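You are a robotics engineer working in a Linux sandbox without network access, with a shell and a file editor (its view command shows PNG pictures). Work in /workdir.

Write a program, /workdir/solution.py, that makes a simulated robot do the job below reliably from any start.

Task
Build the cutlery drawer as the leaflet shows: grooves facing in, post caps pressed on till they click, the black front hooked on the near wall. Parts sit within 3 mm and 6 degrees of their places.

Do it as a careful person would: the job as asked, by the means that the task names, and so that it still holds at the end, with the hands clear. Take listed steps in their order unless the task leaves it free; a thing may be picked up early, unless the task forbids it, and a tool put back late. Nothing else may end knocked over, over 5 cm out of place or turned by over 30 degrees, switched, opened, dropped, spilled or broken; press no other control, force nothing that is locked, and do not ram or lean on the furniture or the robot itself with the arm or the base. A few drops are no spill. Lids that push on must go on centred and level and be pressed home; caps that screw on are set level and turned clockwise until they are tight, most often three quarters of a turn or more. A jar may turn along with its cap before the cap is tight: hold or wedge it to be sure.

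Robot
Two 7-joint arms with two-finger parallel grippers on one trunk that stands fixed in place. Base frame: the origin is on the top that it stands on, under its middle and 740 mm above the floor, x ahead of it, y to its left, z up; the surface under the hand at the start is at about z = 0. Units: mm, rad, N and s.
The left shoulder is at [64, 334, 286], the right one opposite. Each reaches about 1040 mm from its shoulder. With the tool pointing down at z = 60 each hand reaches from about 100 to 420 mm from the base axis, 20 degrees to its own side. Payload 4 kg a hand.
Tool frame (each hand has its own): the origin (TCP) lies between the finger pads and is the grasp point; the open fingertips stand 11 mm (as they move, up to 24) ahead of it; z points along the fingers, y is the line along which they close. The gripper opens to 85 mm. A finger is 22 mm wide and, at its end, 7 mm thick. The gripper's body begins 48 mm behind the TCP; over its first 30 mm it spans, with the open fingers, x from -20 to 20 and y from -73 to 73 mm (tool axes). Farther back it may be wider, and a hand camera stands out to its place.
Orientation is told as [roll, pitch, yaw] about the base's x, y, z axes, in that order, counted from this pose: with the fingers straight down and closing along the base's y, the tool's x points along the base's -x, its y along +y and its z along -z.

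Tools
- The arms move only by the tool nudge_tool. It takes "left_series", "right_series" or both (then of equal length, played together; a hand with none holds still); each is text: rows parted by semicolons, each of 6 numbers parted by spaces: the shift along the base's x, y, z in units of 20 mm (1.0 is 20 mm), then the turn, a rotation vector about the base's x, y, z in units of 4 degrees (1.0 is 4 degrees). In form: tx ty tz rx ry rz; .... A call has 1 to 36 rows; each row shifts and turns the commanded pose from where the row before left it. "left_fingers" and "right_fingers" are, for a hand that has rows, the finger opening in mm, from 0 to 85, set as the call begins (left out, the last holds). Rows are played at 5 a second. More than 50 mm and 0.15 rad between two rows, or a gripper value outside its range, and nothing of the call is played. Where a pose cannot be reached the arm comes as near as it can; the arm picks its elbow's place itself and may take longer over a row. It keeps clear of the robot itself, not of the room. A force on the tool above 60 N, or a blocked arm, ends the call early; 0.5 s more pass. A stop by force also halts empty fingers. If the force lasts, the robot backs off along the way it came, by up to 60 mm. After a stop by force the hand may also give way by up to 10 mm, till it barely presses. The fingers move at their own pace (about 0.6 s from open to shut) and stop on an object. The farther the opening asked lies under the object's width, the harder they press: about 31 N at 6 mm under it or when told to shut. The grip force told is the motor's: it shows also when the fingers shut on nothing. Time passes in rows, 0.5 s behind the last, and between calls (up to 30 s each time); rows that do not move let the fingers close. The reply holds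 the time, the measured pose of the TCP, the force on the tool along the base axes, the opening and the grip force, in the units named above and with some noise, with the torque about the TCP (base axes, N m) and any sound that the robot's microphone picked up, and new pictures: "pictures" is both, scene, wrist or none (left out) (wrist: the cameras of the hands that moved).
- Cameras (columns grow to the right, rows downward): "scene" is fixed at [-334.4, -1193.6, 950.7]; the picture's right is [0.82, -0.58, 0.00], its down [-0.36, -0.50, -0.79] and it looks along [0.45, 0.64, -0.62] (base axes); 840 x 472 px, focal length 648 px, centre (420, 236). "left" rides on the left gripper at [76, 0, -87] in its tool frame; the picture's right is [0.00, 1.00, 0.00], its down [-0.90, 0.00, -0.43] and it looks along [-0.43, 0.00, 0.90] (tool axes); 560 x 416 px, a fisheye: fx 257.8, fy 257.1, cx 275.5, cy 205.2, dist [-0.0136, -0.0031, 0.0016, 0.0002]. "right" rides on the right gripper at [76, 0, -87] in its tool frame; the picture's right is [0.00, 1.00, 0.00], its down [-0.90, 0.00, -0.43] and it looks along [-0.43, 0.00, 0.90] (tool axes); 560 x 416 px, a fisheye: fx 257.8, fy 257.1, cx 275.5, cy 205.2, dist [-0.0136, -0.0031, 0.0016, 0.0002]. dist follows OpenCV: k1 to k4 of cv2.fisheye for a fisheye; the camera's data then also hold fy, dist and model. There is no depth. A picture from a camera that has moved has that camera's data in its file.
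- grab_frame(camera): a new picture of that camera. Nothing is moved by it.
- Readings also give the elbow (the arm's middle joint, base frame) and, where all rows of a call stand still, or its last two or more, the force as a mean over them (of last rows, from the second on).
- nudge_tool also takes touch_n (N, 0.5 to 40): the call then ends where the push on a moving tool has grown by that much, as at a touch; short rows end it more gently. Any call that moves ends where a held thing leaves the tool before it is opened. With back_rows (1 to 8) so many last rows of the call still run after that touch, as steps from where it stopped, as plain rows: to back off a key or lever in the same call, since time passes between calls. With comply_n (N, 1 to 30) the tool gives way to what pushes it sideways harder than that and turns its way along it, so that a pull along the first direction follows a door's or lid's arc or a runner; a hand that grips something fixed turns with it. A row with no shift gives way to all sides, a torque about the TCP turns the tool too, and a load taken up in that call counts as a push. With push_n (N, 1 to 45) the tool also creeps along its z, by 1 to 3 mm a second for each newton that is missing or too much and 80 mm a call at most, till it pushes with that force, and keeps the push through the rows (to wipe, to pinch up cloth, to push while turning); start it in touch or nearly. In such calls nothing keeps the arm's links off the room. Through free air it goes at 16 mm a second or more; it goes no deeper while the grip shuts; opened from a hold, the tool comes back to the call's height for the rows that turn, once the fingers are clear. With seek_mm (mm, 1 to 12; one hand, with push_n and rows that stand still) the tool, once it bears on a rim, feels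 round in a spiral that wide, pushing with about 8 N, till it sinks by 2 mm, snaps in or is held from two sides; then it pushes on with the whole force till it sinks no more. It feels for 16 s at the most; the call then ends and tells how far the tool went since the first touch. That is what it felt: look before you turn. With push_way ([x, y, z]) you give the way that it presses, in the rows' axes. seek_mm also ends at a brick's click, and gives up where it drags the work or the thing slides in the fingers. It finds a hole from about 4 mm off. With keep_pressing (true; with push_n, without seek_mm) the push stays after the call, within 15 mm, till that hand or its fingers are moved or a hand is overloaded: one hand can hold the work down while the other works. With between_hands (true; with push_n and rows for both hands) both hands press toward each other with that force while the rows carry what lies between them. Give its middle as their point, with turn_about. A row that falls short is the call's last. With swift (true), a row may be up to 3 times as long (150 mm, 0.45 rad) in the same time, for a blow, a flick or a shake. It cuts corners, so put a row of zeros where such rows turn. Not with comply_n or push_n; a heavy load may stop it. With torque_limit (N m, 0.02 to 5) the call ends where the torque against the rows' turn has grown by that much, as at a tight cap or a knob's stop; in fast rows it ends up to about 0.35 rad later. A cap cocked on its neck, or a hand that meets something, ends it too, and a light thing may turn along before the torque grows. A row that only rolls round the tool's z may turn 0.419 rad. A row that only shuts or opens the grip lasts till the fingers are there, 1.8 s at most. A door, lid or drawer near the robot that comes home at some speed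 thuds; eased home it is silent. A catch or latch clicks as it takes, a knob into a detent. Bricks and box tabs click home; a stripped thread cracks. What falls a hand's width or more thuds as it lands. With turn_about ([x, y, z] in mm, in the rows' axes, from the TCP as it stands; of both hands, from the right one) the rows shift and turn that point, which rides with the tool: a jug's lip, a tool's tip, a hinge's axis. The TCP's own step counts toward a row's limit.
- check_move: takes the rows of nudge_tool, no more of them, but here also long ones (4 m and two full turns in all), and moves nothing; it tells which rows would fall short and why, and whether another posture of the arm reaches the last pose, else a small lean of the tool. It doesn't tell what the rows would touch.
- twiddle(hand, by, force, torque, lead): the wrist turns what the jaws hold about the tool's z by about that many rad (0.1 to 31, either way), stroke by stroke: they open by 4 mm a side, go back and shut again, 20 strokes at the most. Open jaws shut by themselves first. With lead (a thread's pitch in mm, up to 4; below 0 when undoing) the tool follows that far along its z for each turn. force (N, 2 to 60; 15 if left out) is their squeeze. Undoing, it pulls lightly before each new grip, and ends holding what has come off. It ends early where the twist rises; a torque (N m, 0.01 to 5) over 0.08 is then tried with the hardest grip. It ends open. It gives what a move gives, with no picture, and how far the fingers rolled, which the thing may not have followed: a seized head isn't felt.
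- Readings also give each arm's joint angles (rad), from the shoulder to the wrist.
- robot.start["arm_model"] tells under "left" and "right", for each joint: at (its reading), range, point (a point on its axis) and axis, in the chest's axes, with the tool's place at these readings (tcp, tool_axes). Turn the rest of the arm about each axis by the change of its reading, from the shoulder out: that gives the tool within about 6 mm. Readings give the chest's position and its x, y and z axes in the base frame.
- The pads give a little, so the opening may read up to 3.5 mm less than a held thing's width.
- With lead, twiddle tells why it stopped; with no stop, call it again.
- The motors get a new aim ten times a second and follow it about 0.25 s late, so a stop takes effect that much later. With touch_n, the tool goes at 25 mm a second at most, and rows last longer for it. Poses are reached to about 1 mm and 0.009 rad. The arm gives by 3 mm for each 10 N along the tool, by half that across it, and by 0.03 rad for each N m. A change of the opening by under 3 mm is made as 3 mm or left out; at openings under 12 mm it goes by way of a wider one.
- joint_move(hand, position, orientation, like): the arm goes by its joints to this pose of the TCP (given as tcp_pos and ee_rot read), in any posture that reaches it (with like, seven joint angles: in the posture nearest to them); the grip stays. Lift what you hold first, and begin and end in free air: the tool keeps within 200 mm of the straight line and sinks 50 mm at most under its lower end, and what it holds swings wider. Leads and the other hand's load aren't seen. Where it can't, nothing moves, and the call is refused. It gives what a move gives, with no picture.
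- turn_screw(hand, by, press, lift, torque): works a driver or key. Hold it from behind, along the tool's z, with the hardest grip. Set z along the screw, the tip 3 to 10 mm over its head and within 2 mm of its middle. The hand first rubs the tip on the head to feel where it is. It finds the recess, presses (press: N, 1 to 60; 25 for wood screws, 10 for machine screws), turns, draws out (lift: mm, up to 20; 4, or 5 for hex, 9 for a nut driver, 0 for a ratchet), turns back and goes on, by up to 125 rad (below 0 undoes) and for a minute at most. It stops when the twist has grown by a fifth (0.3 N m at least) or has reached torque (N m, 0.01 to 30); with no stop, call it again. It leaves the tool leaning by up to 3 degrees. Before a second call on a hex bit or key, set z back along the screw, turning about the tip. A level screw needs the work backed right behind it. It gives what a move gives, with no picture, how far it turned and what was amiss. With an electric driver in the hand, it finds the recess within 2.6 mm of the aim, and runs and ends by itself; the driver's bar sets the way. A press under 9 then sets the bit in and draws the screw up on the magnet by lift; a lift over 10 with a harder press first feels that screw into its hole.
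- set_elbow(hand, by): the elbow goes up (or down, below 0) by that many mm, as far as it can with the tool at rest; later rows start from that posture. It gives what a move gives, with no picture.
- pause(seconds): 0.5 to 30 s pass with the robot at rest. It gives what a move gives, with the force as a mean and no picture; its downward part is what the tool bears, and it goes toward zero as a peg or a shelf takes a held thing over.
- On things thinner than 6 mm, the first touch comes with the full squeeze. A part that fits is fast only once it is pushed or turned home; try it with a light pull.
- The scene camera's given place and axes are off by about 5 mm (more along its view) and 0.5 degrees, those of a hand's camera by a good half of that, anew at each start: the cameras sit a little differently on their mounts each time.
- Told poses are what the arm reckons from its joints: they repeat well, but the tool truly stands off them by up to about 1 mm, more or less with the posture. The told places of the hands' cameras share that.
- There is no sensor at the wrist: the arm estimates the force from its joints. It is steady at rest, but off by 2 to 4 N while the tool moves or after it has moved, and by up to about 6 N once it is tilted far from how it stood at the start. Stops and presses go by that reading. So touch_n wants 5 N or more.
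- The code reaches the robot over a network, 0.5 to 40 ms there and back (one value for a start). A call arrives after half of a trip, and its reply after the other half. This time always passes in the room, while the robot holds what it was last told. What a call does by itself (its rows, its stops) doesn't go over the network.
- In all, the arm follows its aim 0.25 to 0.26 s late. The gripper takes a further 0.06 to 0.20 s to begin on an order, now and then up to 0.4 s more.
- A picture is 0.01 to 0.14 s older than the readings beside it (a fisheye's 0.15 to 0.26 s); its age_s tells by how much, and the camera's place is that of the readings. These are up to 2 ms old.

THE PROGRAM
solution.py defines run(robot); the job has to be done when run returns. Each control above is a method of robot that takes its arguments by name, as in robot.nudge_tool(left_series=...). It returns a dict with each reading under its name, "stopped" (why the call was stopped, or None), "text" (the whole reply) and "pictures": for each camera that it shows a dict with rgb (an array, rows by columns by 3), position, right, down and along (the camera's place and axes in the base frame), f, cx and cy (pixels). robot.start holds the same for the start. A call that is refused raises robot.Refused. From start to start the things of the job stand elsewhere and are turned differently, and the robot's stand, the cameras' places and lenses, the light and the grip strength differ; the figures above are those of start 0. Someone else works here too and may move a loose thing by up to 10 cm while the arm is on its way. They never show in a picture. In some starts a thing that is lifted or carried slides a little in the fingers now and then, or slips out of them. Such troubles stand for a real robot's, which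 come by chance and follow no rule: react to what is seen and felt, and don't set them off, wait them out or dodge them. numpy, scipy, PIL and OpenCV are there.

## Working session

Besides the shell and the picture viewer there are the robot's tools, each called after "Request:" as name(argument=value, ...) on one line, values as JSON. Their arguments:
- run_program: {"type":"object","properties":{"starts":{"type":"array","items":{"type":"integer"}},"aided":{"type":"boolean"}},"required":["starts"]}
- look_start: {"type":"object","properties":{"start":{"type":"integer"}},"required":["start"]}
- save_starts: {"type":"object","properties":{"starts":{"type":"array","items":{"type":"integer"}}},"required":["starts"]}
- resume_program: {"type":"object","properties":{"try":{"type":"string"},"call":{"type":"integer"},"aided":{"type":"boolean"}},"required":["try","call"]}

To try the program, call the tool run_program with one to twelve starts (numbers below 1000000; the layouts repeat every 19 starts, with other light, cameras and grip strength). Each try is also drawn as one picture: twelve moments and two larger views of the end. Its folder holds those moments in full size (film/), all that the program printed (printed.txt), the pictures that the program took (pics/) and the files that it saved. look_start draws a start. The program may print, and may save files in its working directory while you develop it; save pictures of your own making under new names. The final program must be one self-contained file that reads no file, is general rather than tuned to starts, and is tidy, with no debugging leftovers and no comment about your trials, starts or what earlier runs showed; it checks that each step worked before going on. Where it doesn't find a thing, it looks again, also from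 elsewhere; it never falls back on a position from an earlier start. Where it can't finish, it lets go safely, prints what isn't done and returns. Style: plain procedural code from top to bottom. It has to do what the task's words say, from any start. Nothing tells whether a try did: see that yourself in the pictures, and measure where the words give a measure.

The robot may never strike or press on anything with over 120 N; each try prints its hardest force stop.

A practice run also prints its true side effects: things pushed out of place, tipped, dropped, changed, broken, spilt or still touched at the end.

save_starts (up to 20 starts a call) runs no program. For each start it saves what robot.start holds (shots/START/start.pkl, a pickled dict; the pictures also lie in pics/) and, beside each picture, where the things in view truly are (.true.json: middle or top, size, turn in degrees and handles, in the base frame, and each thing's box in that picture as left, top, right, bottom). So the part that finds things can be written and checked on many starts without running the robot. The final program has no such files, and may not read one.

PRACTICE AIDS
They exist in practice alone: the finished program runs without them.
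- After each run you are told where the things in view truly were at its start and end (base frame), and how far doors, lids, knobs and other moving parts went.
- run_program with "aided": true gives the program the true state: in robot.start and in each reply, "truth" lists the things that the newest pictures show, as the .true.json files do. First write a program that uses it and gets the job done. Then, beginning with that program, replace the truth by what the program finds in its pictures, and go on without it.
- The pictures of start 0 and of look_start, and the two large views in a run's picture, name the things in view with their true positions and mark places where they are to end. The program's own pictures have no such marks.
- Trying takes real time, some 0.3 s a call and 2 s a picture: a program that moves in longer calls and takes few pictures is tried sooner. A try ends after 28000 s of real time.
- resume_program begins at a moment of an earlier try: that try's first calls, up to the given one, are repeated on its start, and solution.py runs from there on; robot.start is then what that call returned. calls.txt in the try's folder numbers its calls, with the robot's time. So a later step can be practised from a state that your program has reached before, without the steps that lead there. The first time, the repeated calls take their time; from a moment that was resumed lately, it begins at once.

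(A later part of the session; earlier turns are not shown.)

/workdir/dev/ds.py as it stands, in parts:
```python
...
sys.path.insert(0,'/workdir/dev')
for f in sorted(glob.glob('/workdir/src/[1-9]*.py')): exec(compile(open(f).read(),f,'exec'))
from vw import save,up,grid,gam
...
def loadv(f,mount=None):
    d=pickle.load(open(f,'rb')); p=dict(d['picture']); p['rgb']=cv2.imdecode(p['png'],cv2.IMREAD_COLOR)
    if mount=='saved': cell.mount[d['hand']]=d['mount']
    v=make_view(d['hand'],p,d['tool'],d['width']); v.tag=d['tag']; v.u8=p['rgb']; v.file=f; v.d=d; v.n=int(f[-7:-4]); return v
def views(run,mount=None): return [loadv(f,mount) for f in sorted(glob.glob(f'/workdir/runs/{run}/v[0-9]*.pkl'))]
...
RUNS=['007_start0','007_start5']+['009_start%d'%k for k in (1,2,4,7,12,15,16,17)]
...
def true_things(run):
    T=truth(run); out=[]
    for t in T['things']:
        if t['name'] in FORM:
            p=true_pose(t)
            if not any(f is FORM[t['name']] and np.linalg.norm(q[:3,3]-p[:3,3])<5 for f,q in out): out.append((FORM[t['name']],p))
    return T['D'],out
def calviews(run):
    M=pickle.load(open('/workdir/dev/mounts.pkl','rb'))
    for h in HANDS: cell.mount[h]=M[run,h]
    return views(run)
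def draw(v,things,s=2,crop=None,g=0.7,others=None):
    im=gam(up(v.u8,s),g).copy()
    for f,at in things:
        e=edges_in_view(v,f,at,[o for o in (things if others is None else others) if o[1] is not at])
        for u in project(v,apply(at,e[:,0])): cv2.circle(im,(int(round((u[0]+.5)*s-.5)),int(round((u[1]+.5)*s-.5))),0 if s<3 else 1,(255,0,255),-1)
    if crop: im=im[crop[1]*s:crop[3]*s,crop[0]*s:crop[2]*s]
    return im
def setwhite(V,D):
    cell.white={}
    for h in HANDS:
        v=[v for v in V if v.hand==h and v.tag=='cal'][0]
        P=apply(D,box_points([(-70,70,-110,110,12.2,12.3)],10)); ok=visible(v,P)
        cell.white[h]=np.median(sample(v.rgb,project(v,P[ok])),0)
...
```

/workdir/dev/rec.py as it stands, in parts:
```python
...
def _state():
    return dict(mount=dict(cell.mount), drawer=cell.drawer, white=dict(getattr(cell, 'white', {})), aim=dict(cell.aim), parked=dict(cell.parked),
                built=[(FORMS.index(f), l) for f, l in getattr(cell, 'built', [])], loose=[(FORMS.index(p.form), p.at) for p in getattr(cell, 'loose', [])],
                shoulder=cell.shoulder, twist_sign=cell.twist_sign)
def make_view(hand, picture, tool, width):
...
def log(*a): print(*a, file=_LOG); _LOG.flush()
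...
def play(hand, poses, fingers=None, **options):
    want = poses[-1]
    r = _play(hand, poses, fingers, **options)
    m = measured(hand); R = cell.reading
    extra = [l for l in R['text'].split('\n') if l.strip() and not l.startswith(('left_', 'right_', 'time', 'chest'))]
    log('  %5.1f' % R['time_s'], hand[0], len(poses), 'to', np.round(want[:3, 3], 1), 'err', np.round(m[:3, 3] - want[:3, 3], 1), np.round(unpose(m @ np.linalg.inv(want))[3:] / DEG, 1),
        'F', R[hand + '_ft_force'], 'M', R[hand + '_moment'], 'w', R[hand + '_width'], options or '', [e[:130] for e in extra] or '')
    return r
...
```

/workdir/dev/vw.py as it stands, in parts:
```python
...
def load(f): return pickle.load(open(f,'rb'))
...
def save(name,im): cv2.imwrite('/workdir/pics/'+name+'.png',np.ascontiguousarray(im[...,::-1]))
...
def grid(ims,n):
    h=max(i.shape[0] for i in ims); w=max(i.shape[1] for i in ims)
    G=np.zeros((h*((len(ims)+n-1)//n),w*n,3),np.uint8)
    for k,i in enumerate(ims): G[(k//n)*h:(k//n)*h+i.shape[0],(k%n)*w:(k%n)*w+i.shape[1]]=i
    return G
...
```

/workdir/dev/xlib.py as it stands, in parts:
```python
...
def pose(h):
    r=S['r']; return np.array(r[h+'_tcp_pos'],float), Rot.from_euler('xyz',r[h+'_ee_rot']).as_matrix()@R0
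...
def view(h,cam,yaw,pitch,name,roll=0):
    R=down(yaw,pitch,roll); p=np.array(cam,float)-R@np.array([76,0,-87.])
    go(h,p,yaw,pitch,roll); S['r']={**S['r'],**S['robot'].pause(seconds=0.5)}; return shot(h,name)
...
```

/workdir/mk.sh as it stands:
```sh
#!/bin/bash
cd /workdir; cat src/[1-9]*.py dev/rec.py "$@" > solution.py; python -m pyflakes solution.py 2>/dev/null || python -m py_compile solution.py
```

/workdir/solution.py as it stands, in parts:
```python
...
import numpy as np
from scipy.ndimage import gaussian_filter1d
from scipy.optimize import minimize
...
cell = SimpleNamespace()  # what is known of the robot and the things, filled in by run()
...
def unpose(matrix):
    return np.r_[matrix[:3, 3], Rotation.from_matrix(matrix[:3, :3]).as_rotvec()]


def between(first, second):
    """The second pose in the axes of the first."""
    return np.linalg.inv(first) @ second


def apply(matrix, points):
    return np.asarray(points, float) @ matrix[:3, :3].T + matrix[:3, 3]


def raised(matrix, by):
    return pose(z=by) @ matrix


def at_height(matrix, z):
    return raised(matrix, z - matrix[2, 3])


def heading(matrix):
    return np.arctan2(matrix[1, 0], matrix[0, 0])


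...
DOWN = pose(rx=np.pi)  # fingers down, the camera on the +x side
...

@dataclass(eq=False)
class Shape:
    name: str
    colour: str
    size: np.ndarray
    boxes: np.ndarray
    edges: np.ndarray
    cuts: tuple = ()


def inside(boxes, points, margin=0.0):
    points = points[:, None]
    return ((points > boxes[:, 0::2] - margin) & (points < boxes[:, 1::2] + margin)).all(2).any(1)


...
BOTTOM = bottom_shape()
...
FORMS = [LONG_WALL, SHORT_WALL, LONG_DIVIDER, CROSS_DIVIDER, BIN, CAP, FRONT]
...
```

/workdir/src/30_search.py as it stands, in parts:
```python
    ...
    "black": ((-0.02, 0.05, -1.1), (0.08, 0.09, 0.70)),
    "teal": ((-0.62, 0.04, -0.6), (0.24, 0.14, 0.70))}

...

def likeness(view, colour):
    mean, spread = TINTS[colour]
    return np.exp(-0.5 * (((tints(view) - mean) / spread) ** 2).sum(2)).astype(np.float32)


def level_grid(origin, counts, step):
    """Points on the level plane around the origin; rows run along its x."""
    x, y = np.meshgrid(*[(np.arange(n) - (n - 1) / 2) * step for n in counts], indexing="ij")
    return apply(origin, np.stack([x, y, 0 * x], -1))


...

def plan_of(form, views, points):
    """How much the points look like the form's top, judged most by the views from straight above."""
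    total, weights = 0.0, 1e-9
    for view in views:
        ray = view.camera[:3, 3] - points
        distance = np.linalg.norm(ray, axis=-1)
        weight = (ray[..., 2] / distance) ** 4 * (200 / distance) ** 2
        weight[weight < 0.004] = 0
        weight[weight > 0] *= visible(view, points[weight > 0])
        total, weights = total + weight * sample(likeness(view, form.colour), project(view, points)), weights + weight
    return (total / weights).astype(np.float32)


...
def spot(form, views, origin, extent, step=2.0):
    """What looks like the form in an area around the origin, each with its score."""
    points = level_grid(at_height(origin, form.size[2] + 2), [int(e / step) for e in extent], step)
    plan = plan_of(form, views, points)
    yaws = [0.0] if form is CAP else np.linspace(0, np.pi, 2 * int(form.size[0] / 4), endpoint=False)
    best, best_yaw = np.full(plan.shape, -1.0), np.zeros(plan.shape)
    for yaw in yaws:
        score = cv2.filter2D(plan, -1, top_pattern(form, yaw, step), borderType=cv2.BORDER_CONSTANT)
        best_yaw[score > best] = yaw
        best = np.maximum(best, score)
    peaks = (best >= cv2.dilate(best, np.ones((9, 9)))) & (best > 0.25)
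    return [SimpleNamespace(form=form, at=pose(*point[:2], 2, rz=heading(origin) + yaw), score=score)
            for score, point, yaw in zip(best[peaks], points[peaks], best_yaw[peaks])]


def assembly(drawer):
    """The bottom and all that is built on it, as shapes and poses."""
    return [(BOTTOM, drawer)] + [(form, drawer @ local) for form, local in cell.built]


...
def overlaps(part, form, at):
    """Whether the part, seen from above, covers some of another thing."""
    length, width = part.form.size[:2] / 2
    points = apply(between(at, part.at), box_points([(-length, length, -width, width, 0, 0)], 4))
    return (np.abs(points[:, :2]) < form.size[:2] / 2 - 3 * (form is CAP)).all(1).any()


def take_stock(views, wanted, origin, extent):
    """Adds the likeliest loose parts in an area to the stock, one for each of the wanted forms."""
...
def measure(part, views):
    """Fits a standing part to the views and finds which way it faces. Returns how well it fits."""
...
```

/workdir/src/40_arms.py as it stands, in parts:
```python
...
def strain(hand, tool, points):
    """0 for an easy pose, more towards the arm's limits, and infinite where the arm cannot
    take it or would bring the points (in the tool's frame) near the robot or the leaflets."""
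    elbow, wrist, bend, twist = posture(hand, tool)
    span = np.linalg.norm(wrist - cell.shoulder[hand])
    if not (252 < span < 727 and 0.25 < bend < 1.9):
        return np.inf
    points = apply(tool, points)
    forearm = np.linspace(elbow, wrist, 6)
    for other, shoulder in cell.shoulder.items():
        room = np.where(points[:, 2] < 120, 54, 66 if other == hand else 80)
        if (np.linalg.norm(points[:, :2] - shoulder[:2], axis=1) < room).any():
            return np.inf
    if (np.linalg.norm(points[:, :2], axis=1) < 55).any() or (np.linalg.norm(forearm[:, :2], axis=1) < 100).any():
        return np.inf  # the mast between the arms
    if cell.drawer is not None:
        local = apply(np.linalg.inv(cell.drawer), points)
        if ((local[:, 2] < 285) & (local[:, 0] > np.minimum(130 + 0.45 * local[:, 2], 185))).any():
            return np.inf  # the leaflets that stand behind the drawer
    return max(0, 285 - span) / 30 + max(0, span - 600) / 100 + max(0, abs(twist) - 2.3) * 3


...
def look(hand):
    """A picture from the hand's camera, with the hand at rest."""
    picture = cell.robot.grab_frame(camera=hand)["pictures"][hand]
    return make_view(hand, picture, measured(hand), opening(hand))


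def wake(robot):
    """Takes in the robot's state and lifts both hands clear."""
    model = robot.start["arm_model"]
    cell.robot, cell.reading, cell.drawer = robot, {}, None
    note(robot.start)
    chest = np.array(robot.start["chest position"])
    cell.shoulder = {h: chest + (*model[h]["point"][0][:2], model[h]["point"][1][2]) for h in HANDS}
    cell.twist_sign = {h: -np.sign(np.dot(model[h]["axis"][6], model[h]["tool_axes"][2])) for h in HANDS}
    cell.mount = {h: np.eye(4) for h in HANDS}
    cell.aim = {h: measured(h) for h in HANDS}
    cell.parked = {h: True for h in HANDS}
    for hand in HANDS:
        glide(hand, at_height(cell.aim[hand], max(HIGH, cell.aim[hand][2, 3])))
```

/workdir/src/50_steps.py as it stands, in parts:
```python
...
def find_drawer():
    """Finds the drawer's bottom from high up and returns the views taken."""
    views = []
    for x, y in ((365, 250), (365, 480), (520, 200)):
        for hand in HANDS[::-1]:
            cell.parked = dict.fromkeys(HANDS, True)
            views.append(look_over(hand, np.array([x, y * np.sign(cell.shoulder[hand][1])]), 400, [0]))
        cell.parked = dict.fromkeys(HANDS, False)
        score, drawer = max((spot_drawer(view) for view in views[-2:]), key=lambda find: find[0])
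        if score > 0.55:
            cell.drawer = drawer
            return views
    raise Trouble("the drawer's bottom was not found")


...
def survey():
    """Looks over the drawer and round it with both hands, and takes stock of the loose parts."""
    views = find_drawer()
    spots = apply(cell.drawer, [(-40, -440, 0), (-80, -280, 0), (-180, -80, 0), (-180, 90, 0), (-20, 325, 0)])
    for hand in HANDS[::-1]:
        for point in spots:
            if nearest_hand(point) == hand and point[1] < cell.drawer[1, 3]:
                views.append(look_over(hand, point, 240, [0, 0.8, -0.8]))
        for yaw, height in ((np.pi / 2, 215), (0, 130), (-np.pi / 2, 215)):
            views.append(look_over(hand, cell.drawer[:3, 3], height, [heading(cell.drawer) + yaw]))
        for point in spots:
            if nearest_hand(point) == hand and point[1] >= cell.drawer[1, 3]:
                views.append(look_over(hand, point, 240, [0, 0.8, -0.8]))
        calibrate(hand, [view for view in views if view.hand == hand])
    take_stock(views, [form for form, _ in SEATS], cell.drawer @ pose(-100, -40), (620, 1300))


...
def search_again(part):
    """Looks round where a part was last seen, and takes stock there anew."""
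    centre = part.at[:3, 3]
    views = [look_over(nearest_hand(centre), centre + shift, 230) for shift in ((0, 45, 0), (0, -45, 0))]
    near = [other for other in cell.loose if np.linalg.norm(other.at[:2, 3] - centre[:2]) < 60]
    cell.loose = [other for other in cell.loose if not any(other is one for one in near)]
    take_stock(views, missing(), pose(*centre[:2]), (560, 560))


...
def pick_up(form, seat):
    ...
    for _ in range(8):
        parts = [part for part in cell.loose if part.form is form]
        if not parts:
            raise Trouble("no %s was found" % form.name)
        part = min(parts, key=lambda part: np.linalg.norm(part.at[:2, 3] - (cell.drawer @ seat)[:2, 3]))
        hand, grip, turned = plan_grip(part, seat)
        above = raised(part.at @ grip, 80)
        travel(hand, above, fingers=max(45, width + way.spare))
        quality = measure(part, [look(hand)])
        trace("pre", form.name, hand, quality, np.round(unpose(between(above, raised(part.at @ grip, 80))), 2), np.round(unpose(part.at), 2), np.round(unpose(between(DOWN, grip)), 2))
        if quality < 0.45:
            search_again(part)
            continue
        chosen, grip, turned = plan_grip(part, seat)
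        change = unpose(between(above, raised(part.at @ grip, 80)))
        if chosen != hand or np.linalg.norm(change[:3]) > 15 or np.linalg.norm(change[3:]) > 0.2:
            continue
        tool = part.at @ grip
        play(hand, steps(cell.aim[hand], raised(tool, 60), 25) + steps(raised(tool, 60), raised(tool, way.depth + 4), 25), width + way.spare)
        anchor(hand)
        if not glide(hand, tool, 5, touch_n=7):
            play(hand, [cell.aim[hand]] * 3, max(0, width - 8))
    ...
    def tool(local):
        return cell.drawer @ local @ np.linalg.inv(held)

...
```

Request:
run_program(starts=[0,1,16])

```text
start 0: the program crashed; ended at 82 s after 36 calls; force stops 0; side effects: dr long is still touched; picture: runs/010_start0/film.png
truly, at the start (base frame, mm): long drawer wall middle [290.0, 45.0, 34.0], turned -90.0 degrees; short drawer wall middle [260.0, -480.0, 34.0], turned 180.0 degrees; drawer bin middle [404.0, -544.0, 28.0], turned 1.0 degrees; long drawer wall middle [345.0, 45.0, 34.0], turned -90.0 degrees; short drawer wall middle [260.0, -524.0, 34.0], turned 180.0 degrees; drawer bin middle [316.0, -754.0, 28.0], turned -170.0 degrees; long divider middle [400.0, 45.0, 25.0], turned -90.0 degrees; cross divider middle [260.0, -568.0, 25.0], turned 0.0 degrees; cross divider middle [260.0, -612.0, 25.0], turned 0.0 degrees; cross divider middle [260.0, -656.0, 25.0], turned 0.0 degrees; hook-on drawer front middle [212.0, 45.0, 44.0], turned -90.0 degrees; post cap middle [183.0, -135.0, 8.0], turned -37.0 degrees; post cap middle [167.0, -263.0, 8.0], turned -142.0 degrees; post cap middle [129.0, -199.0, 8.0], turned -96.0 degrees; post cap middle [155.0, -422.0, 8.0], turned -99.0 degrees; drawer leaflet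 middle [602.0, -77.0, 133.0], turned -91.0 degrees
truly, at the end (base frame, mm): long drawer wall middle [290.0, 45.0, 34.0], turned -90.0 degrees; short drawer wall middle [260.0, -480.0, 34.0], turned 180.0 degrees; drawer bin middle [404.0, -544.0, 28.0], turned 1.0 degrees; long drawer wall middle [345.0, 45.0, 34.0], turned -90.0 degrees; short drawer wall middle [260.0, -524.0, 34.0], turned 180.0 degrees; drawer bin middle [316.0, -754.0, 28.0], turned -170.0 degrees; long divider middle [400.0, 45.0, 25.0], turned -90.0 degrees; cross divider middle [260.0, -568.0, 25.0], turned 0.0 degrees; cross divider middle [260.0, -612.0, 25.0], turned 0.0 degrees; cross divider middle [260.0, -656.0, 25.0], turned 0.0 degrees; hook-on drawer front middle [212.0, 45.0, 44.0], turned -90.0 degrees; post cap middle [183.0, -135.0, 8.0], turned -37.0 degrees; post cap middle [167.0, -263.0, 8.0], turned -142.0 degrees; post cap middle [129.0, -199.0, 8.0], turned -96.0 degrees; post cap middle [155.0, -422.0, 8.0], turned -99.0 degrees; drawer leaflet middle [602.0, -77.0, 133.0], turned -91.0 degrees
solution.py:448: RuntimeWarning: Mean of empty slice.
  fits.append((found.mean(), outline_found(form, edges, found), start @ pose(*values[:3], rz=values[3])))
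  ret = ret.dtype.type(ret / rcount)
Traceback (most recent call last):
  File "solution.py", line 977, in run
    fit_part(form, seat)
    ~~~~~~~~^^^^^^^^^^^^
  File "solution.py", line 1020, in fit_part
    return _fit_part(form, seat)
  File "solution.py", line 953, in fit_part
    hand, held, seat = pick_up(form, seat)
                       ~~~~~~~^^^^^^^^^^^^
  File "solution.py", line 855, in pick_up
    cell.loose.remove(part)
    ~~~~~~~~~~~~~~~~~^^^^^^
ValueError: The truth value of an array with more than one element is ambiguous. Use a.any() or a.all()

start 1: the program crashed; ended at 71 s after 35 calls; force stops 0; side effects: dr long is still touched; picture: runs/010_start1/film.png
truly, at the start (base frame, mm): long drawer wall middle [340.0, 495.0, 34.0], turned -90.0 degrees; short drawer wall middle [310.0, -30.0, 34.0], turned 180.0 degrees; drawer bin middle [274.0, -301.0, 28.0], turned 138.0 degrees; long drawer wall middle [395.0, 495.0, 34.0], turned -90.0 degrees; short drawer wall middle [310.0, -74.0, 34.0], turned 180.0 degrees; drawer bin middle [441.0, -242.0, 28.0], turned 180.0 degrees; long divider middle [450.0, 495.0, 25.0], turned -90.0 degrees; cross divider middle [310.0, -118.0, 25.0], turned 0.0 degrees; cross divider middle [310.0, -162.0, 25.0], turned 0.0 degrees; cross divider middle [310.0, -206.0, 25.0], turned 0.0 degrees; hook-on drawer front middle [262.0, 495.0, 44.0], turned -90.0 degrees; post cap middle [219.0, 272.0, 8.0], turned -124.0 degrees; post cap middle [186.0, 219.0, 8.0], turned -121.0 degrees; post cap middle [162.0, 147.0, 8.0], turned 109.0 degrees; post cap middle [223.0, 170.0, 8.0], turned 23.0 degrees; drawer bottom middle [390.0, 170.0, 40.0], turned -90.0 degrees
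truly, at the end (base frame, mm): long drawer wall middle [340.0, 495.0, 34.0], turned -90.0 degrees; short drawer wall middle [310.0, -30.0, 34.0], turned 180.0 degrees; drawer bin middle [274.0, -301.0, 28.0], turned 138.0 degrees; long drawer wall middle [396.0, 495.0, 34.0], turned -90.0 degrees; short drawer wall middle [310.0, -74.0, 34.0], turned 180.0 degrees; drawer bin middle [441.0, -242.0, 28.0], turned 180.0 degrees; long divider middle [450.0, 495.0, 25.0], turned -90.0 degrees; cross divider middle [310.0, -118.0, 25.0], turned 0.0 degrees; cross divider middle [310.0, -162.0, 25.0], turned 0.0 degrees; cross divider middle [310.0, -206.0, 25.0], turned 0.0 degrees; hook-on drawer front middle [262.0, 495.0, 44.0], turned -90.0 degrees; post cap middle [219.0, 272.0, 8.0], turned -124.0 degrees; drawer leaflet middle [623.0, 412.0, 133.0], turned -94.0 degrees; side sprayer middle [473.0, 800.0, 73.0], turned -90.0 degrees; drawer bottom middle [390.0, 170.0, 40.0], turned -90.0 degrees; deck flange middle [335.0, 825.0, 7.0], turned -90.0 degrees
Traceback (most recent call last):
  File "solution.py", line 977, in run
    fit_part(form, seat)
    ~~~~~~~~^^^^^^^^^^^^
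  File "solution.py", line 1020, in fit_part
    return _fit_part(form, seat)
  File "solution.py", line 953, in fit_part
    hand, held, seat = pick_up(form, seat)
                       ~~~~~~~^^^^^^^^^^^^
  File "solution.py", line 855, in pick_up
    cell.loose.remove(part)
    ~~~~~~~~~~~~~~~~~^^^^^^
ValueError: The truth value of an array with more than one element is ambiguous. Use a.any() or a.all()

start 16: the program ran to its end; ended at 78 s after 38 calls; force stops 0; side effects: none; picture: runs/010_start16/film.png
truly, at the start (base frame, mm): long drawer wall middle [340.0, 495.0, 34.0], turned -90.0 degrees; short drawer wall middle [310.0, -30.0, 34.0], turned 180.0 degrees; drawer bin middle [465.0, -97.0, 28.0], turned 104.0 degrees; long drawer wall middle [505.0, 517.0, 30.0], turned -89.0 degrees; short drawer wall middle [310.0, -74.0, 34.0], turned 180.0 degrees; drawer bin middle [448.0, -201.0, 28.0], turned 11.0 degrees; long divider middle [450.0, 495.0, 25.0], turned -90.0 degrees; cross divider middle [310.0, -118.0, 25.0], turned 0.0 degrees; cross divider middle [310.0, -162.0, 25.0], turned 0.0 degrees; cross divider middle [310.0, -206.0, 25.0], turned 0.0 degrees; hook-on drawer front middle [262.0, 495.0, 44.0], turned -90.0 degrees; post cap middle [172.0, 246.0, 8.0], turned 3.0 degrees; post cap middle [167.0, 183.0, 8.0], turned -116.0 degrees; post cap middle [198.0, 130.0, 8.0], turned -112.0 degrees; post cap middle [257.0, 29.0, 8.0], turned 84.0 degrees; drawer leaflet middle [647.0, 396.0, 133.0], turned -89.0 degrees
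truly, at the end (base frame, mm): long drawer wall middle [340.0, 495.0, 34.0], turned -90.0 degrees; short drawer wall middle [310.0, -30.0, 34.0], turned 180.0 degrees; drawer bin middle [465.0, -97.0, 28.0], turned 104.0 degrees; long drawer wall middle [505.0, 517.0, 30.0], turned -89.0 degrees; short drawer wall middle [310.0, -74.0, 34.0], turned 180.0 degrees; drawer bin middle [448.0, -201.0, 28.0], turned 11.0 degrees; long divider middle [450.0, 495.0, 25.0], turned -90.0 degrees; cross divider middle [310.0, -118.0, 25.0], turned 0.0 degrees; cross divider middle [310.0, -162.0, 25.0], turned 0.0 degrees; cross divider middle [310.0, -206.0, 25.0], turned 0.0 degrees; hook-on drawer front middle [262.0, 495.0, 44.0], turned -90.0 degrees; post cap middle [172.0, 246.0, 8.0], turned 3.0 degrees; post cap middle [167.0, 183.0, 8.0], turned -116.0 degrees; post cap middle [198.0, 130.0, 8.0], turned -112.0 degrees; post cap middle [257.0, 29.0, 8.0], turned 84.0 degrees; trim bell middle [250.0, 825.0, 17.0], turned -90.0 degrees
solution.py:448: RuntimeWarning: Mean of empty slice.
  fits.append((found.mean(), outline_found(form, edges, found), start @ pose(*values[:3], rz=values[3])))
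  ret = ret.dtype.type(ret / rcount)
Not done: no grip takes the long wall to its place
```

```bash
cd /workdir; cat > dev/lg.sh <<'E'
#!/bin/bash
# usage: lg.sh run [from-regex]
sed -n "/${2:-=====}/,\$p" /workdir/runs/$1/log.txt | cut -c1-${3:-230}
E
chmod +x dev/lg.sh; dev/lg.sh 010_start0; dev/lg.sh 010_start1; dev/lg.sh 010_start16; python - <<'E'
exec(open('/workdir/dev/ds.py').read())
V=views('010_start0','saved')
save('a',grid([v.u8 for v in V[2:]],4))
for v in V: print(v.n,v.hand,v.tag,np.round(v.tool[:3,3]),round(np.degrees(heading(v.tool))))
E
```

```text
===== 0 long wall 55.4
   72.8 l 15 to [240.  599.9 330. ] err [ 0.1  0.1 -0.1] [0.  0.  0.2] F [-1.9, 0.6, 0.6] M [-0.2, -0.12, 0.2] w 85.1  ["left joints allow a turn about the tool's z of: [2.967, -2.967]"]
   77.6 r 21 to [346.   43.9 138.9] err [ 0.5  0.4 -0.8] [-0.  0. -0.] F [-2.7, -0.1, -1.3] M [0.16, -0.34, 0.03] w 45.1  ["right joints allow a turn about the tool's z of: [4.712, -3.316]"]
  view 14 pick_up
# pre long wall right 0.89 [ 1.8  -0.75 -0.53 -0.   -0.    0.  ] [345.29  45.72   5.13   0.     0.     1.57] [  0.    0.  -54.3   0.    0.    0. ]
   78.8 r 3 to [345.3  45.7  93.4] err [ 0.4 -0.3 -0.9] [0.  0.  0.1] F [-0.6, 0.8, 0.8] M [0.05, -0.1, 0.01] w 28.1  ["right joints allow a turn about the tool's z of: [4.712, -3.316]"]
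   80.7 r 7 to [345.3  45.7  59.4] err [ 0.  -0.5 -0.4] [0.  0.  0.1] F [0.7, 1.0, 0.0] M [-0.11, 0.0, -0.05] w 28.1 {'touch_n': 7} ["right joints allow a turn about the tool's z of: [4.712, -3.316]"]
   82.2 r 3 to [345.3  45.7  59.4] err [ 0.  -0.4 -0.4] [0.  0.  0.1] F [0.1, 1.3, 0.1] M [-0.14, 0.01, -0.05] w 10.0  ["right joints allow a turn about the tool's z of: [4.712, -3.316]"]
===== 0 long wall 51.1
   66.3 l 7 to [395.7 496.9 138. ] err [ 0.2 -0.7 -0.2] [-0.  -0.2  0.1] F [-0.2, 0.1, 1.2] M [-0.13, 0.02, -0.13] w 45.2  ["left joints allow a turn about the tool's z of: [2.269, -6.283]"]
  view 14 pick_up
# pre long wall left 0.89 [ 2.33  0.15 -0.64 -0.   -0.    0.  ] [395.54 494.53   4.34   0.     0.     1.57] [ -0.     0.   -54.3   -0.     0.    -3.14]
   67.5 l 3 to [395.5 494.5  92.6] err [ 0.3 -0.   0.2] [-0.  -0.   0.1] F [-0.7, 0.0, -0.4] M [-0.16, -0.07, 0.09] w 28.4  ["left joints allow a turn about the tool's z of: [2.269, -6.283]"]
   69.4 l 7 to [395.5 494.5  58.6] err [ 0.4  0.5 -0.3] [-0.1  0.   0.1] F [-0.4, 0.2, 0.2] M [-0.05, 0.12, 0.02] w 28.4 {'touch_n': 7} ["left joints allow a turn about the tool's z of: [2.269, -6.283]"]
   70.9 l 3 to [395.5 494.5  58.6] err [ 0.3  0.5 -0.3] [-0.  -0.   0.1] F [-0.8, 0.4, 0.0] M [0.0, 0.13, 0.0] w 10.0  ["left joints allow a turn about the tool's z of: [2.269, -6.283]"]
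===== 0 long wall 52.4
   67.8 l 7 to [493.5 505.2 134.3] err [ 0.7 -0.3 -0.5] [-0.2 -0.  -0.1] F [-0.3, 0.7, 0.0] M [-0.09, -0.11, 0.1] w 45.1  ["left joints allow a turn about the tool's z of: [2.269, -5.934]"]
  view 14 pick_up
# pre long wall left 0.0 [ 2.14 -0.99  0.28  0.    0.   -3.1 ] [494.64 503.18  -0.29   0.     0.    -1.55] [ -0.     0.   -54.3   -0.     0.    -3.14]
   69.1 l 4 to [494.6 573.2 230. ] err [0.1 0.4 0.7] [-0.1 -0.   0.1] F [-0.6, 0.5, 0.3] M [-0.05, -0.21, 0.11] w 85.1  ["left joints allow a turn about the tool's z of: [1.92, -5.934]"]
  view 15 look_over
   70.5 l 4 to [494.6 483.2 230. ] err [ 0.2 -0.9  0.5] [0.1 0.  0.1] F [0.7, 1.9, 0.3] M [-0.23, 0.06, 0.08] w 85.1  ["left joints allow a turn about the tool's z of: [2.094, -4.887]"]
  view 16 look_over
   76.6 l 21 to [239.9 600.2 330. ] err [1.1 1.2 0.5] [0.1 0.2 0.1] F [0.5, 1.3, -0.3] M [-0.18, 0.01, 0.13] w 85.1  ["left joints allow a turn about the tool's z of: [4.363, -2.967]"]
   77.5 r 2 to [ 239.9 -599.8  330. ] err [ 1.3 -0.6  0.1] [-0.   0.1  0.2] F [0.6, 0.4, 0.2] M [-0.12, 0.02, 0.19] w 85.1  ["right joints allow a turn about the tool's z of: [2.967, -4.363]"]
1 right look_over [ 339. -249.  400.] 0
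2 left look_over [341. 249. 400.] 0
3 right look_over [ 275. -715.  241.] 0
4 right look_over [ 235. -555.  241.] 0
5 right look_over [ 164. -362.  240.] 0
6 right look_over [ 341. -299.  215.] 90
7 right look_over [ 316. -275.  131.] 0
8 right look_over [ 341. -250.  215.] -90
9 right look_over [ 144. -167.  240.] -46
10 left look_over [ 328. -279.  214.] 90
11 left look_over [ 315. -280.  130.] 0
12 left look_over [ 340. -255.  214.] -90
13 left look_over [303.  68. 241.] -46
14 right pick_up [346.  44. 138.] 90
```

View /workdir/pics/a.png

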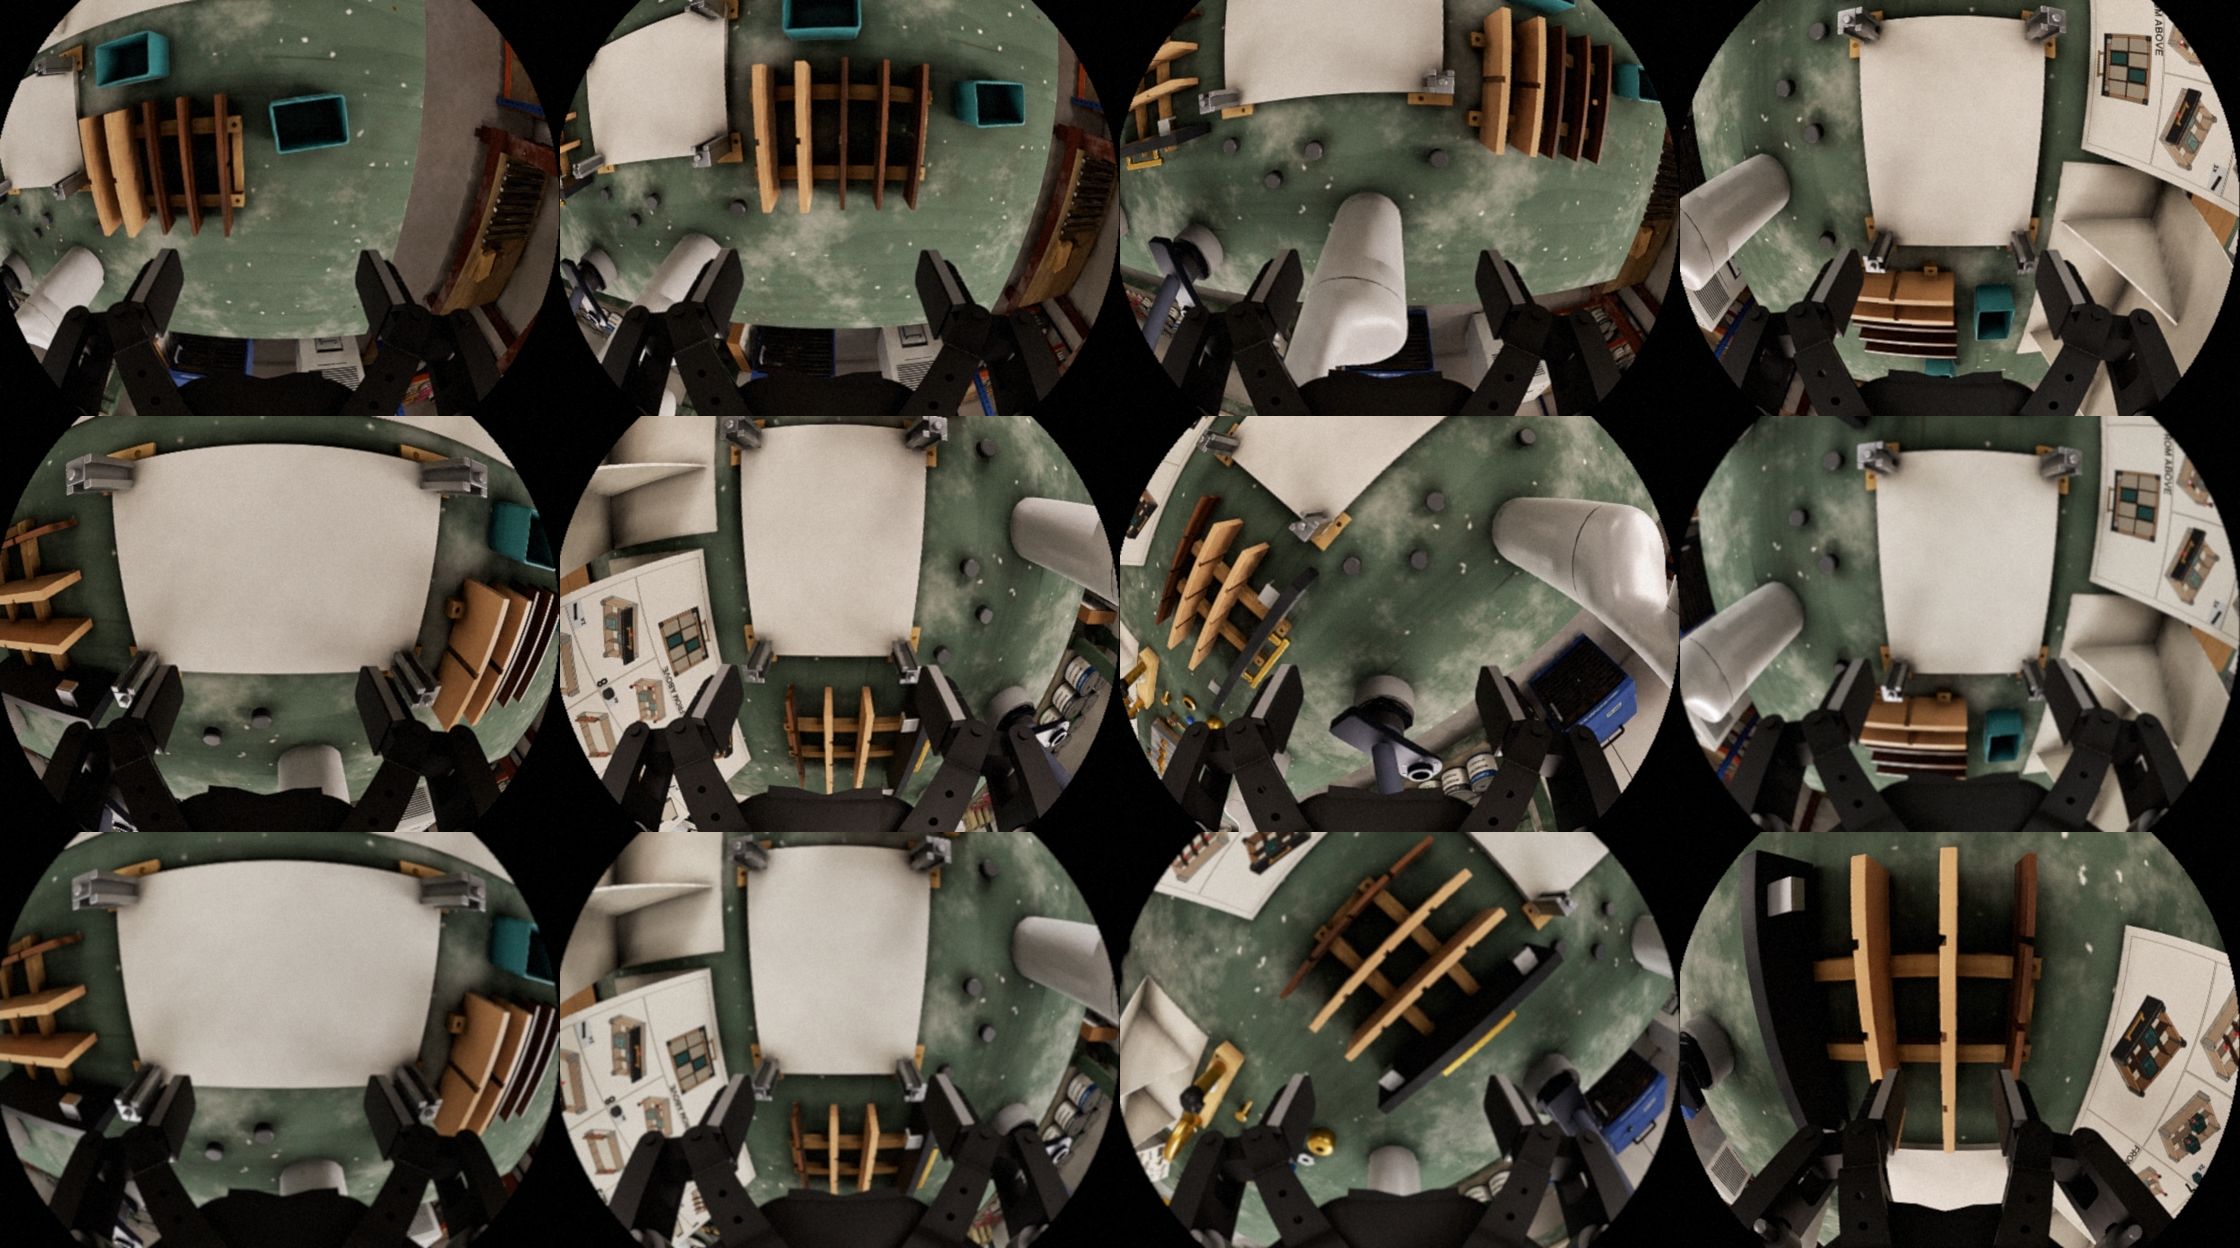

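```bash
cd /workdir && cat > /tmp/c.py <<'E'
import json,glob,numpy as np
for k in range(19):
    th={}
    for f in glob.glob(f'/workdir/shots/{k}/**/*.true.json',recursive=True):
        d=json.load(open(f)); d=d if isinstance(d,list) else d.get('things',d)
        for t in d: th[(t['name'],tuple(t['centre']))]=t
    D=(340,-280) if k in (0,2,3,7,8,15,18) else (340,220) if k==5 else (390,170)
    print(k,D,[(t['name'][:6],int(t['centre'][0]-D[0]),int(t['centre'][1]-D[1]),int(t['yaw'])) for t in th.values() if 'leaflet' in t['name'] or 'bin' in t['name']])
E
python /tmp/c.py
```

```text
0 (340, -280) [('drawer', 64, -264, 1), ('drawer', -24, -474, -170), ('drawer', 262, 203, -91)]
1 (390, 170) [('drawer', -116, -471, 138), ('drawer', 51, -412, 180)]
2 (340, -280) [('drawer', -58, -488, 160), ('drawer', 60, -448, -41), ('drawer', 228, 303, -91)]
3 (340, -280) [('drawer', 84, -211, -11), ('drawer', 47, -494, -27), ('drawer', 229, 210, -94)]
4 (390, 170) [('drawer', 52, -265, -1), ('drawer', -237, -381, -90)]
5 (340, 220) [('drawer', -326, -97, -39), ('drawer', 75, -355, -157), ('drawer', 251, 240, -90)]
6 (390, 170) [('drawer', -100, -478, -108), ('drawer', 65, -261, 21), ('drawer', 236, 302, -93)]
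7 (340, -280) [('drawer', 76, -213, -174), ('drawer', -17, -468, -81), ('drawer', 236, 270, -95)]
8 (340, -280) [('drawer', 73, -260, -84), ('drawer', -86, -474, -67), ('drawer', 244, 296, -91)]
9 (390, 170) [('drawer', 58, -258, 1), ('drawer', 70, -480, 167)]
10 (390, 170) [('drawer', -15, -478, -91), ('drawer', 72, -342, -52)]
11 (390, 170) [('drawer', 82, -355, 9), ('drawer', -3, -490, -179), ('drawer', 243, 240, -86)]
12 (390, 170) [('drawer', 74, -312, -84), ('drawer', 58, -452, -180)]
13 (390, 170) [('drawer', 72, -246, 19), ('drawer', -44, -474, 165)]
14 (390, 170) [('drawer', 74, -203, 12), ('drawer', 75, -419, 111)]
15 (340, -280) [('drawer', 59, -230, 11), ('drawer', -84, -510, 1), ('carton', 236, -235, 90)]
16 (390, 170) [('drawer', 75, -267, 104), ('drawer', 58, -371, 11), ('drawer', 257, 226, -89)]
17 (390, 170) [('drawer', -268, -96, -18), ('drawer', 62, -462, -74)]
18 (340, -280) [('drawer', 74, -238, 13), ('drawer', 68, -454, -149), ('drawer', 244, 260, -90)]
```

```bash
cd /workdir && cat > dev/ed.py <<'E'
def rep(f,old,new,cnt=1):
    p='/workdir/src/'+f if not f.startswith('/') else p0(f); s=open(p).read()
    assert s.count(old)>=1,('not found',f,old[:60])
    assert cnt==0 or s.count(old)==cnt,('ambiguous',f,old[:60],s.count(old))
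    open(p,'w').write(s.replace(old,new))
def p0(f): return f
def between_rep(f,a,b,new):
    p='/workdir/src/'+f; s=open(p).read(); i=s.index(a); j=s.index(b,i+1) if b else len(s)
    open(p,'w').write(s[:i]+new+s[j:])
S,V,F,A,T='10_shapes.py','20_vision.py','30_search.py','40_arms.py','50_steps.py'
E
python - <<'E'
exec(open('/workdir/dev/ed.py').read())
rep(S,'''def inside(boxes''','''@dataclass(eq=False)
class Part:
    form: Shape
    at: np.ndarray
    score: float = 0.0


def inside(boxes''')
rep(S,"from scipy.ndimage import gaussian_filter1d","from scipy.ndimage import gaussian_filter1d, minimum_filter1d")
rep(F,"SimpleNamespace(form=form, at=pose(*point[:2], 2, rz=heading(origin) + yaw), score=score)","Part(form, pose(*point[:2], 2, rz=heading(origin) + yaw), score)")
rep(F,'''    "teal": ((-0.62, 0.04, -0.6), (0.24, 0.14, 0.70))}''','''    "teal": ((-0.62, 0.04, -0.6), (0.24, 0.14, 0.70)),
    "white": ((0.0, -0.02, -0.1), (0.07, 0.09, 0.40))}''')
rep(F,'''def plan_of(form, views, points):
    """How much the points look like the form's top, judged most by the views from straight above."""''','''def plan_of(colour, views, points):
    """How much the points have this colour, judged most by the views from straight above."""''')
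rep(F,"likeness(view, form.colour)","likeness(view, colour)")
rep(F,"plan = plan_of(form, views, points)","plan = plan_of(form.colour, views, points)")
rep(F,"fits.append((found.mean(), ","fits.append((found.sum() / (len(found) + 1), ")
rep(F,'''def assembly(drawer):''','''def leaflet_edge(views):
    """For places along the drawer's y, how far behind its middle the white of the leaflets begins."""
    points = level_grid(at_height(cell.drawer @ pose(165), 0), (20, 330), 4.0)
    white = cv2.blur(plan_of("white", views, points), (9, 1)) > 0.35
    first = np.where(white.any(0), white.argmax(0), len(white))
    return apply(np.linalg.inv(cell.drawer), points[0])[:, 1], minimum_filter1d(125 + 4 * first, 41)


def assembly(drawer):''')
open('/workdir/src/'+F,'a').write('''

def find_near(part, view):
    """Finds a part again in a close view. Returns whether it is there."""
    others = [(other.form, other.at) for other in cell.loose if other is not part] + [(BOTTOM, cell.drawer)]
    finds = [find for find in spot(part.form, [view], part.at, part.form.size[:2] + 200)
             if not any(overlaps(find, *other) for other in others)]
    before = part.at
    for find in sorted(finds, key=lambda find: np.linalg.norm(find.at[:2, 3] - before[:2, 3]) / 300 - find.score)[:3]:
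        part.at = find.at
        quality = measure(part, [view])
        trace("near", find.score, quality)
        if quality > 0.55:
            return True
    part.at = before
    return False
''')
rep(A,'''        if ((local[:, 2] < 285) & (local[:, 0] > np.minimum(130 + 0.45 * local[:, 2], 185))).any():''','''        room = np.interp(local[:, 1], *cell.leaflets) + np.minimum(0.45 * local[:, 2], 60)
        if ((local[:, 2] < 285) & (local[:, 0] > room)).any():''')
rep(A,"cell.robot, cell.reading, cell.drawer = robot, {}, None","cell.robot, cell.reading, cell.drawer, cell.leaflets = robot, {}, None, ([0], [125])")
rep(T,'''    take_stock(views, [form''','''    cell.leaflets = leaflet_edge(views)
    take_stock(views, [form''')
rep(T,'''        quality = measure(part, [look(hand)])
        trace("pre", form.name, hand, quality, np.round(unpose(between(above, raised(part.at @ grip, 80))), 2), np.round(unpose(part.at), 2), np.round(unpose(between(DOWN, grip)), 2))
        if quality < 0.45:
            search_again(part)
            continue
''','''        if not find_near(part, look(hand)):
            search_again(part)
            continue
        trace("pre", form.name, hand, np.round(unpose(part.at), 2), np.round(unpose(between(DOWN, grip)), 2))
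''')
rep(T,'''    near = [other for other in cell.loose if np.linalg.norm(other.at[:2, 3] - centre[:2]) < 60]
    cell.loose = [other for other in cell.loose if not any(other is one for one in near)]
''','''    cell.loose = [other for other in cell.loose if np.linalg.norm(other.at[:2, 3] - centre[:2]) > 60]
''')
rep('/workdir/dev/rec.py',"('left_', 'right_', 'time', 'chest')","('left', 'right', 'time', 'chest')")
rep('/workdir/dev/rec.py',"shoulder=cell.shoulder,","leaflets=cell.leaflets, shoulder=cell.shoulder,")
E
cat >> dev/ds.py <<'E'
np.set_printoptions(suppress=True, linewidth=200)
def trace(*a): print('#',*[round(float(x), 2) if isinstance(x, (float, np.floating)) else x for x in a])
def restore(s):
    for k,v in s.items(): setattr(cell,k,v)
    cell.built=[(FORMS[i],l) for i,l in s['built']]; cell.loose=[Part(FORMS[i],a) for i,a in s['loose']]
def getv(run,n):
    v=loadv(f'/workdir/runs/{run}/v%03d.pkl'%n,'saved'); restore(v.d['state']); return v
def surveyviews(run):
    restore(pickle.load(open(f'/workdir/runs/{run}/s00.pkl','rb')))
    return [v for v in (loadv(f) for f in sorted(glob.glob(f'/workdir/runs/{run}/v[0-9]*.pkl'))[:19]) if v.tag=='look_over' and not v.d['state']['loose']]
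E
cat > /tmp/b.py <<'E'
exec(open('/workdir/dev/ds.py').read())
for r in RUNS:
    V=calviews(r); D,T=true_things(r); setwhite(V,D); cell.drawer=D
    y,e=leaflet_edge(V); print(r,e[::15])
for r in ('010_start0','010_start1','010_start16'):
    V=surveyviews(r); y,e=leaflet_edge(V); print(r,e[::15])
    v=getv(r,14); p=min(cell.loose,key=lambda p:np.linalg.norm(p.at[:2,3]-v.tool[:2,3])); t0=time.time()
    print(np.round(p.at[:3,3],1),find_near(p,v),np.round(p.at[:3,3],1),time.time()-t0)
E
python /tmp/b.py; ./mk.sh
```

```text
007_start0 [205 205 153 141 141 141 141 141 137 137 137 141 165 165 165 165 165 169 161 161 149 141]
007_start5 [125 125 205 137 137 137 137 137 129 129 129 141 153 153 153 153 153 153 157 157 157 141]
009_start1 [125 125 205 137 125 125 125 137 129 129 129 125 125 125 129 129 137 141 145 149 153 141]
009_start2 [205 205 193 141 141 141 141 141 141 141 141 141 129 129 129 129 129 133 133 133 133 141]
009_start4 [205 205 197 125 125 125 125 137 137 137 137 133 133 133 133 133 133 133 133 133 133 141]
009_start7 [125 125 197 125 125 125 125 141 141 141 141 129 129 129 129 133 137 141 149 153 157 141]
009_start12 [125 125 205 141 141 141 141 141 141 141 141 133 133 133 141 141 149 153 157 161 149 141]
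009_start15 [205 205 197 141 141 141 137 137 137 137 137 133 125 125 125 125 133 137 141 145 153 141]
009_start16 [205 205 205 137 137 137 137 141 141 141 141 141 165 161 161 161 161 169 169 169 149 137]
009_start17 [125 125 205 141 141 141 141 141 141 141 141 141 153 149 149 145 145 145 145 145 145 141]
010_start0 [205 205 197 129 129 129 141 141 141 141 141 141 161 165 165 165 165 169 161 161 145 141]
# near 0.8 0.0
# near 0.32 0.59
[346.   43.9   4.6] True [345.4 107.8   5. ] 0.39779210090637207
010_start1 [125 125 201 125 125 125 125 137 129 129 129 125 125 125 129 129 133 141 145 149 157 145]
# near 0.76 0.86
[395.7 496.9   3.7] True [395.5 493.2   0.6] 0.35308051109313965
010_start16 [205 205 201 137 137 137 137 137 141 141 141 141 165 161 161 161 161 169 169 169 149 141]
# near 0.72 0.84
[493.5 505.2  -0. ] True [504.3 518.2   4.9] 0.3596968650817871
```

```bash
cd /workdir && cat > /tmp/b.py <<'E'
exec(open('/workdir/dev/ds.py').read())
ims=[]
for r in ('010_start0','010_start1','010_start16'):
    v=getv(r,14); p=min(cell.loose,key=lambda p:np.linalg.norm(p.at[:2,3]-v.tool[:2,3]))
    f=max(spot(p.form,[v],p.at,p.form.size[:2]+200),key=lambda f:f.score); p.at=f.at
    print(np.round(unpose(p.at),2))
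    ims.append(draw(v,[(p.form,p.at)],3,(225,0,325,380)))
    print(measure(p,[v]),np.round(unpose(p.at),2))
    ims.append(draw(v,[(p.form,p.at)],3,(225,0,325,380)))
save('a',grid(ims,6))
E
python /tmp/b.py
```

```text
[346.04  50.92   2.     0.     0.     1.57]
0.0 [345.29  52.5    4.49  -0.    -0.    -1.57]
[395.65 475.86   2.     0.     0.     1.57]
0.0 [395.39 470.9    1.98   0.     0.     1.57]
[504.82 515.09   2.     0.     0.    -1.55]
0.8381909702234346 [504.32 518.2    4.86   0.     0.     1.6 ]
```

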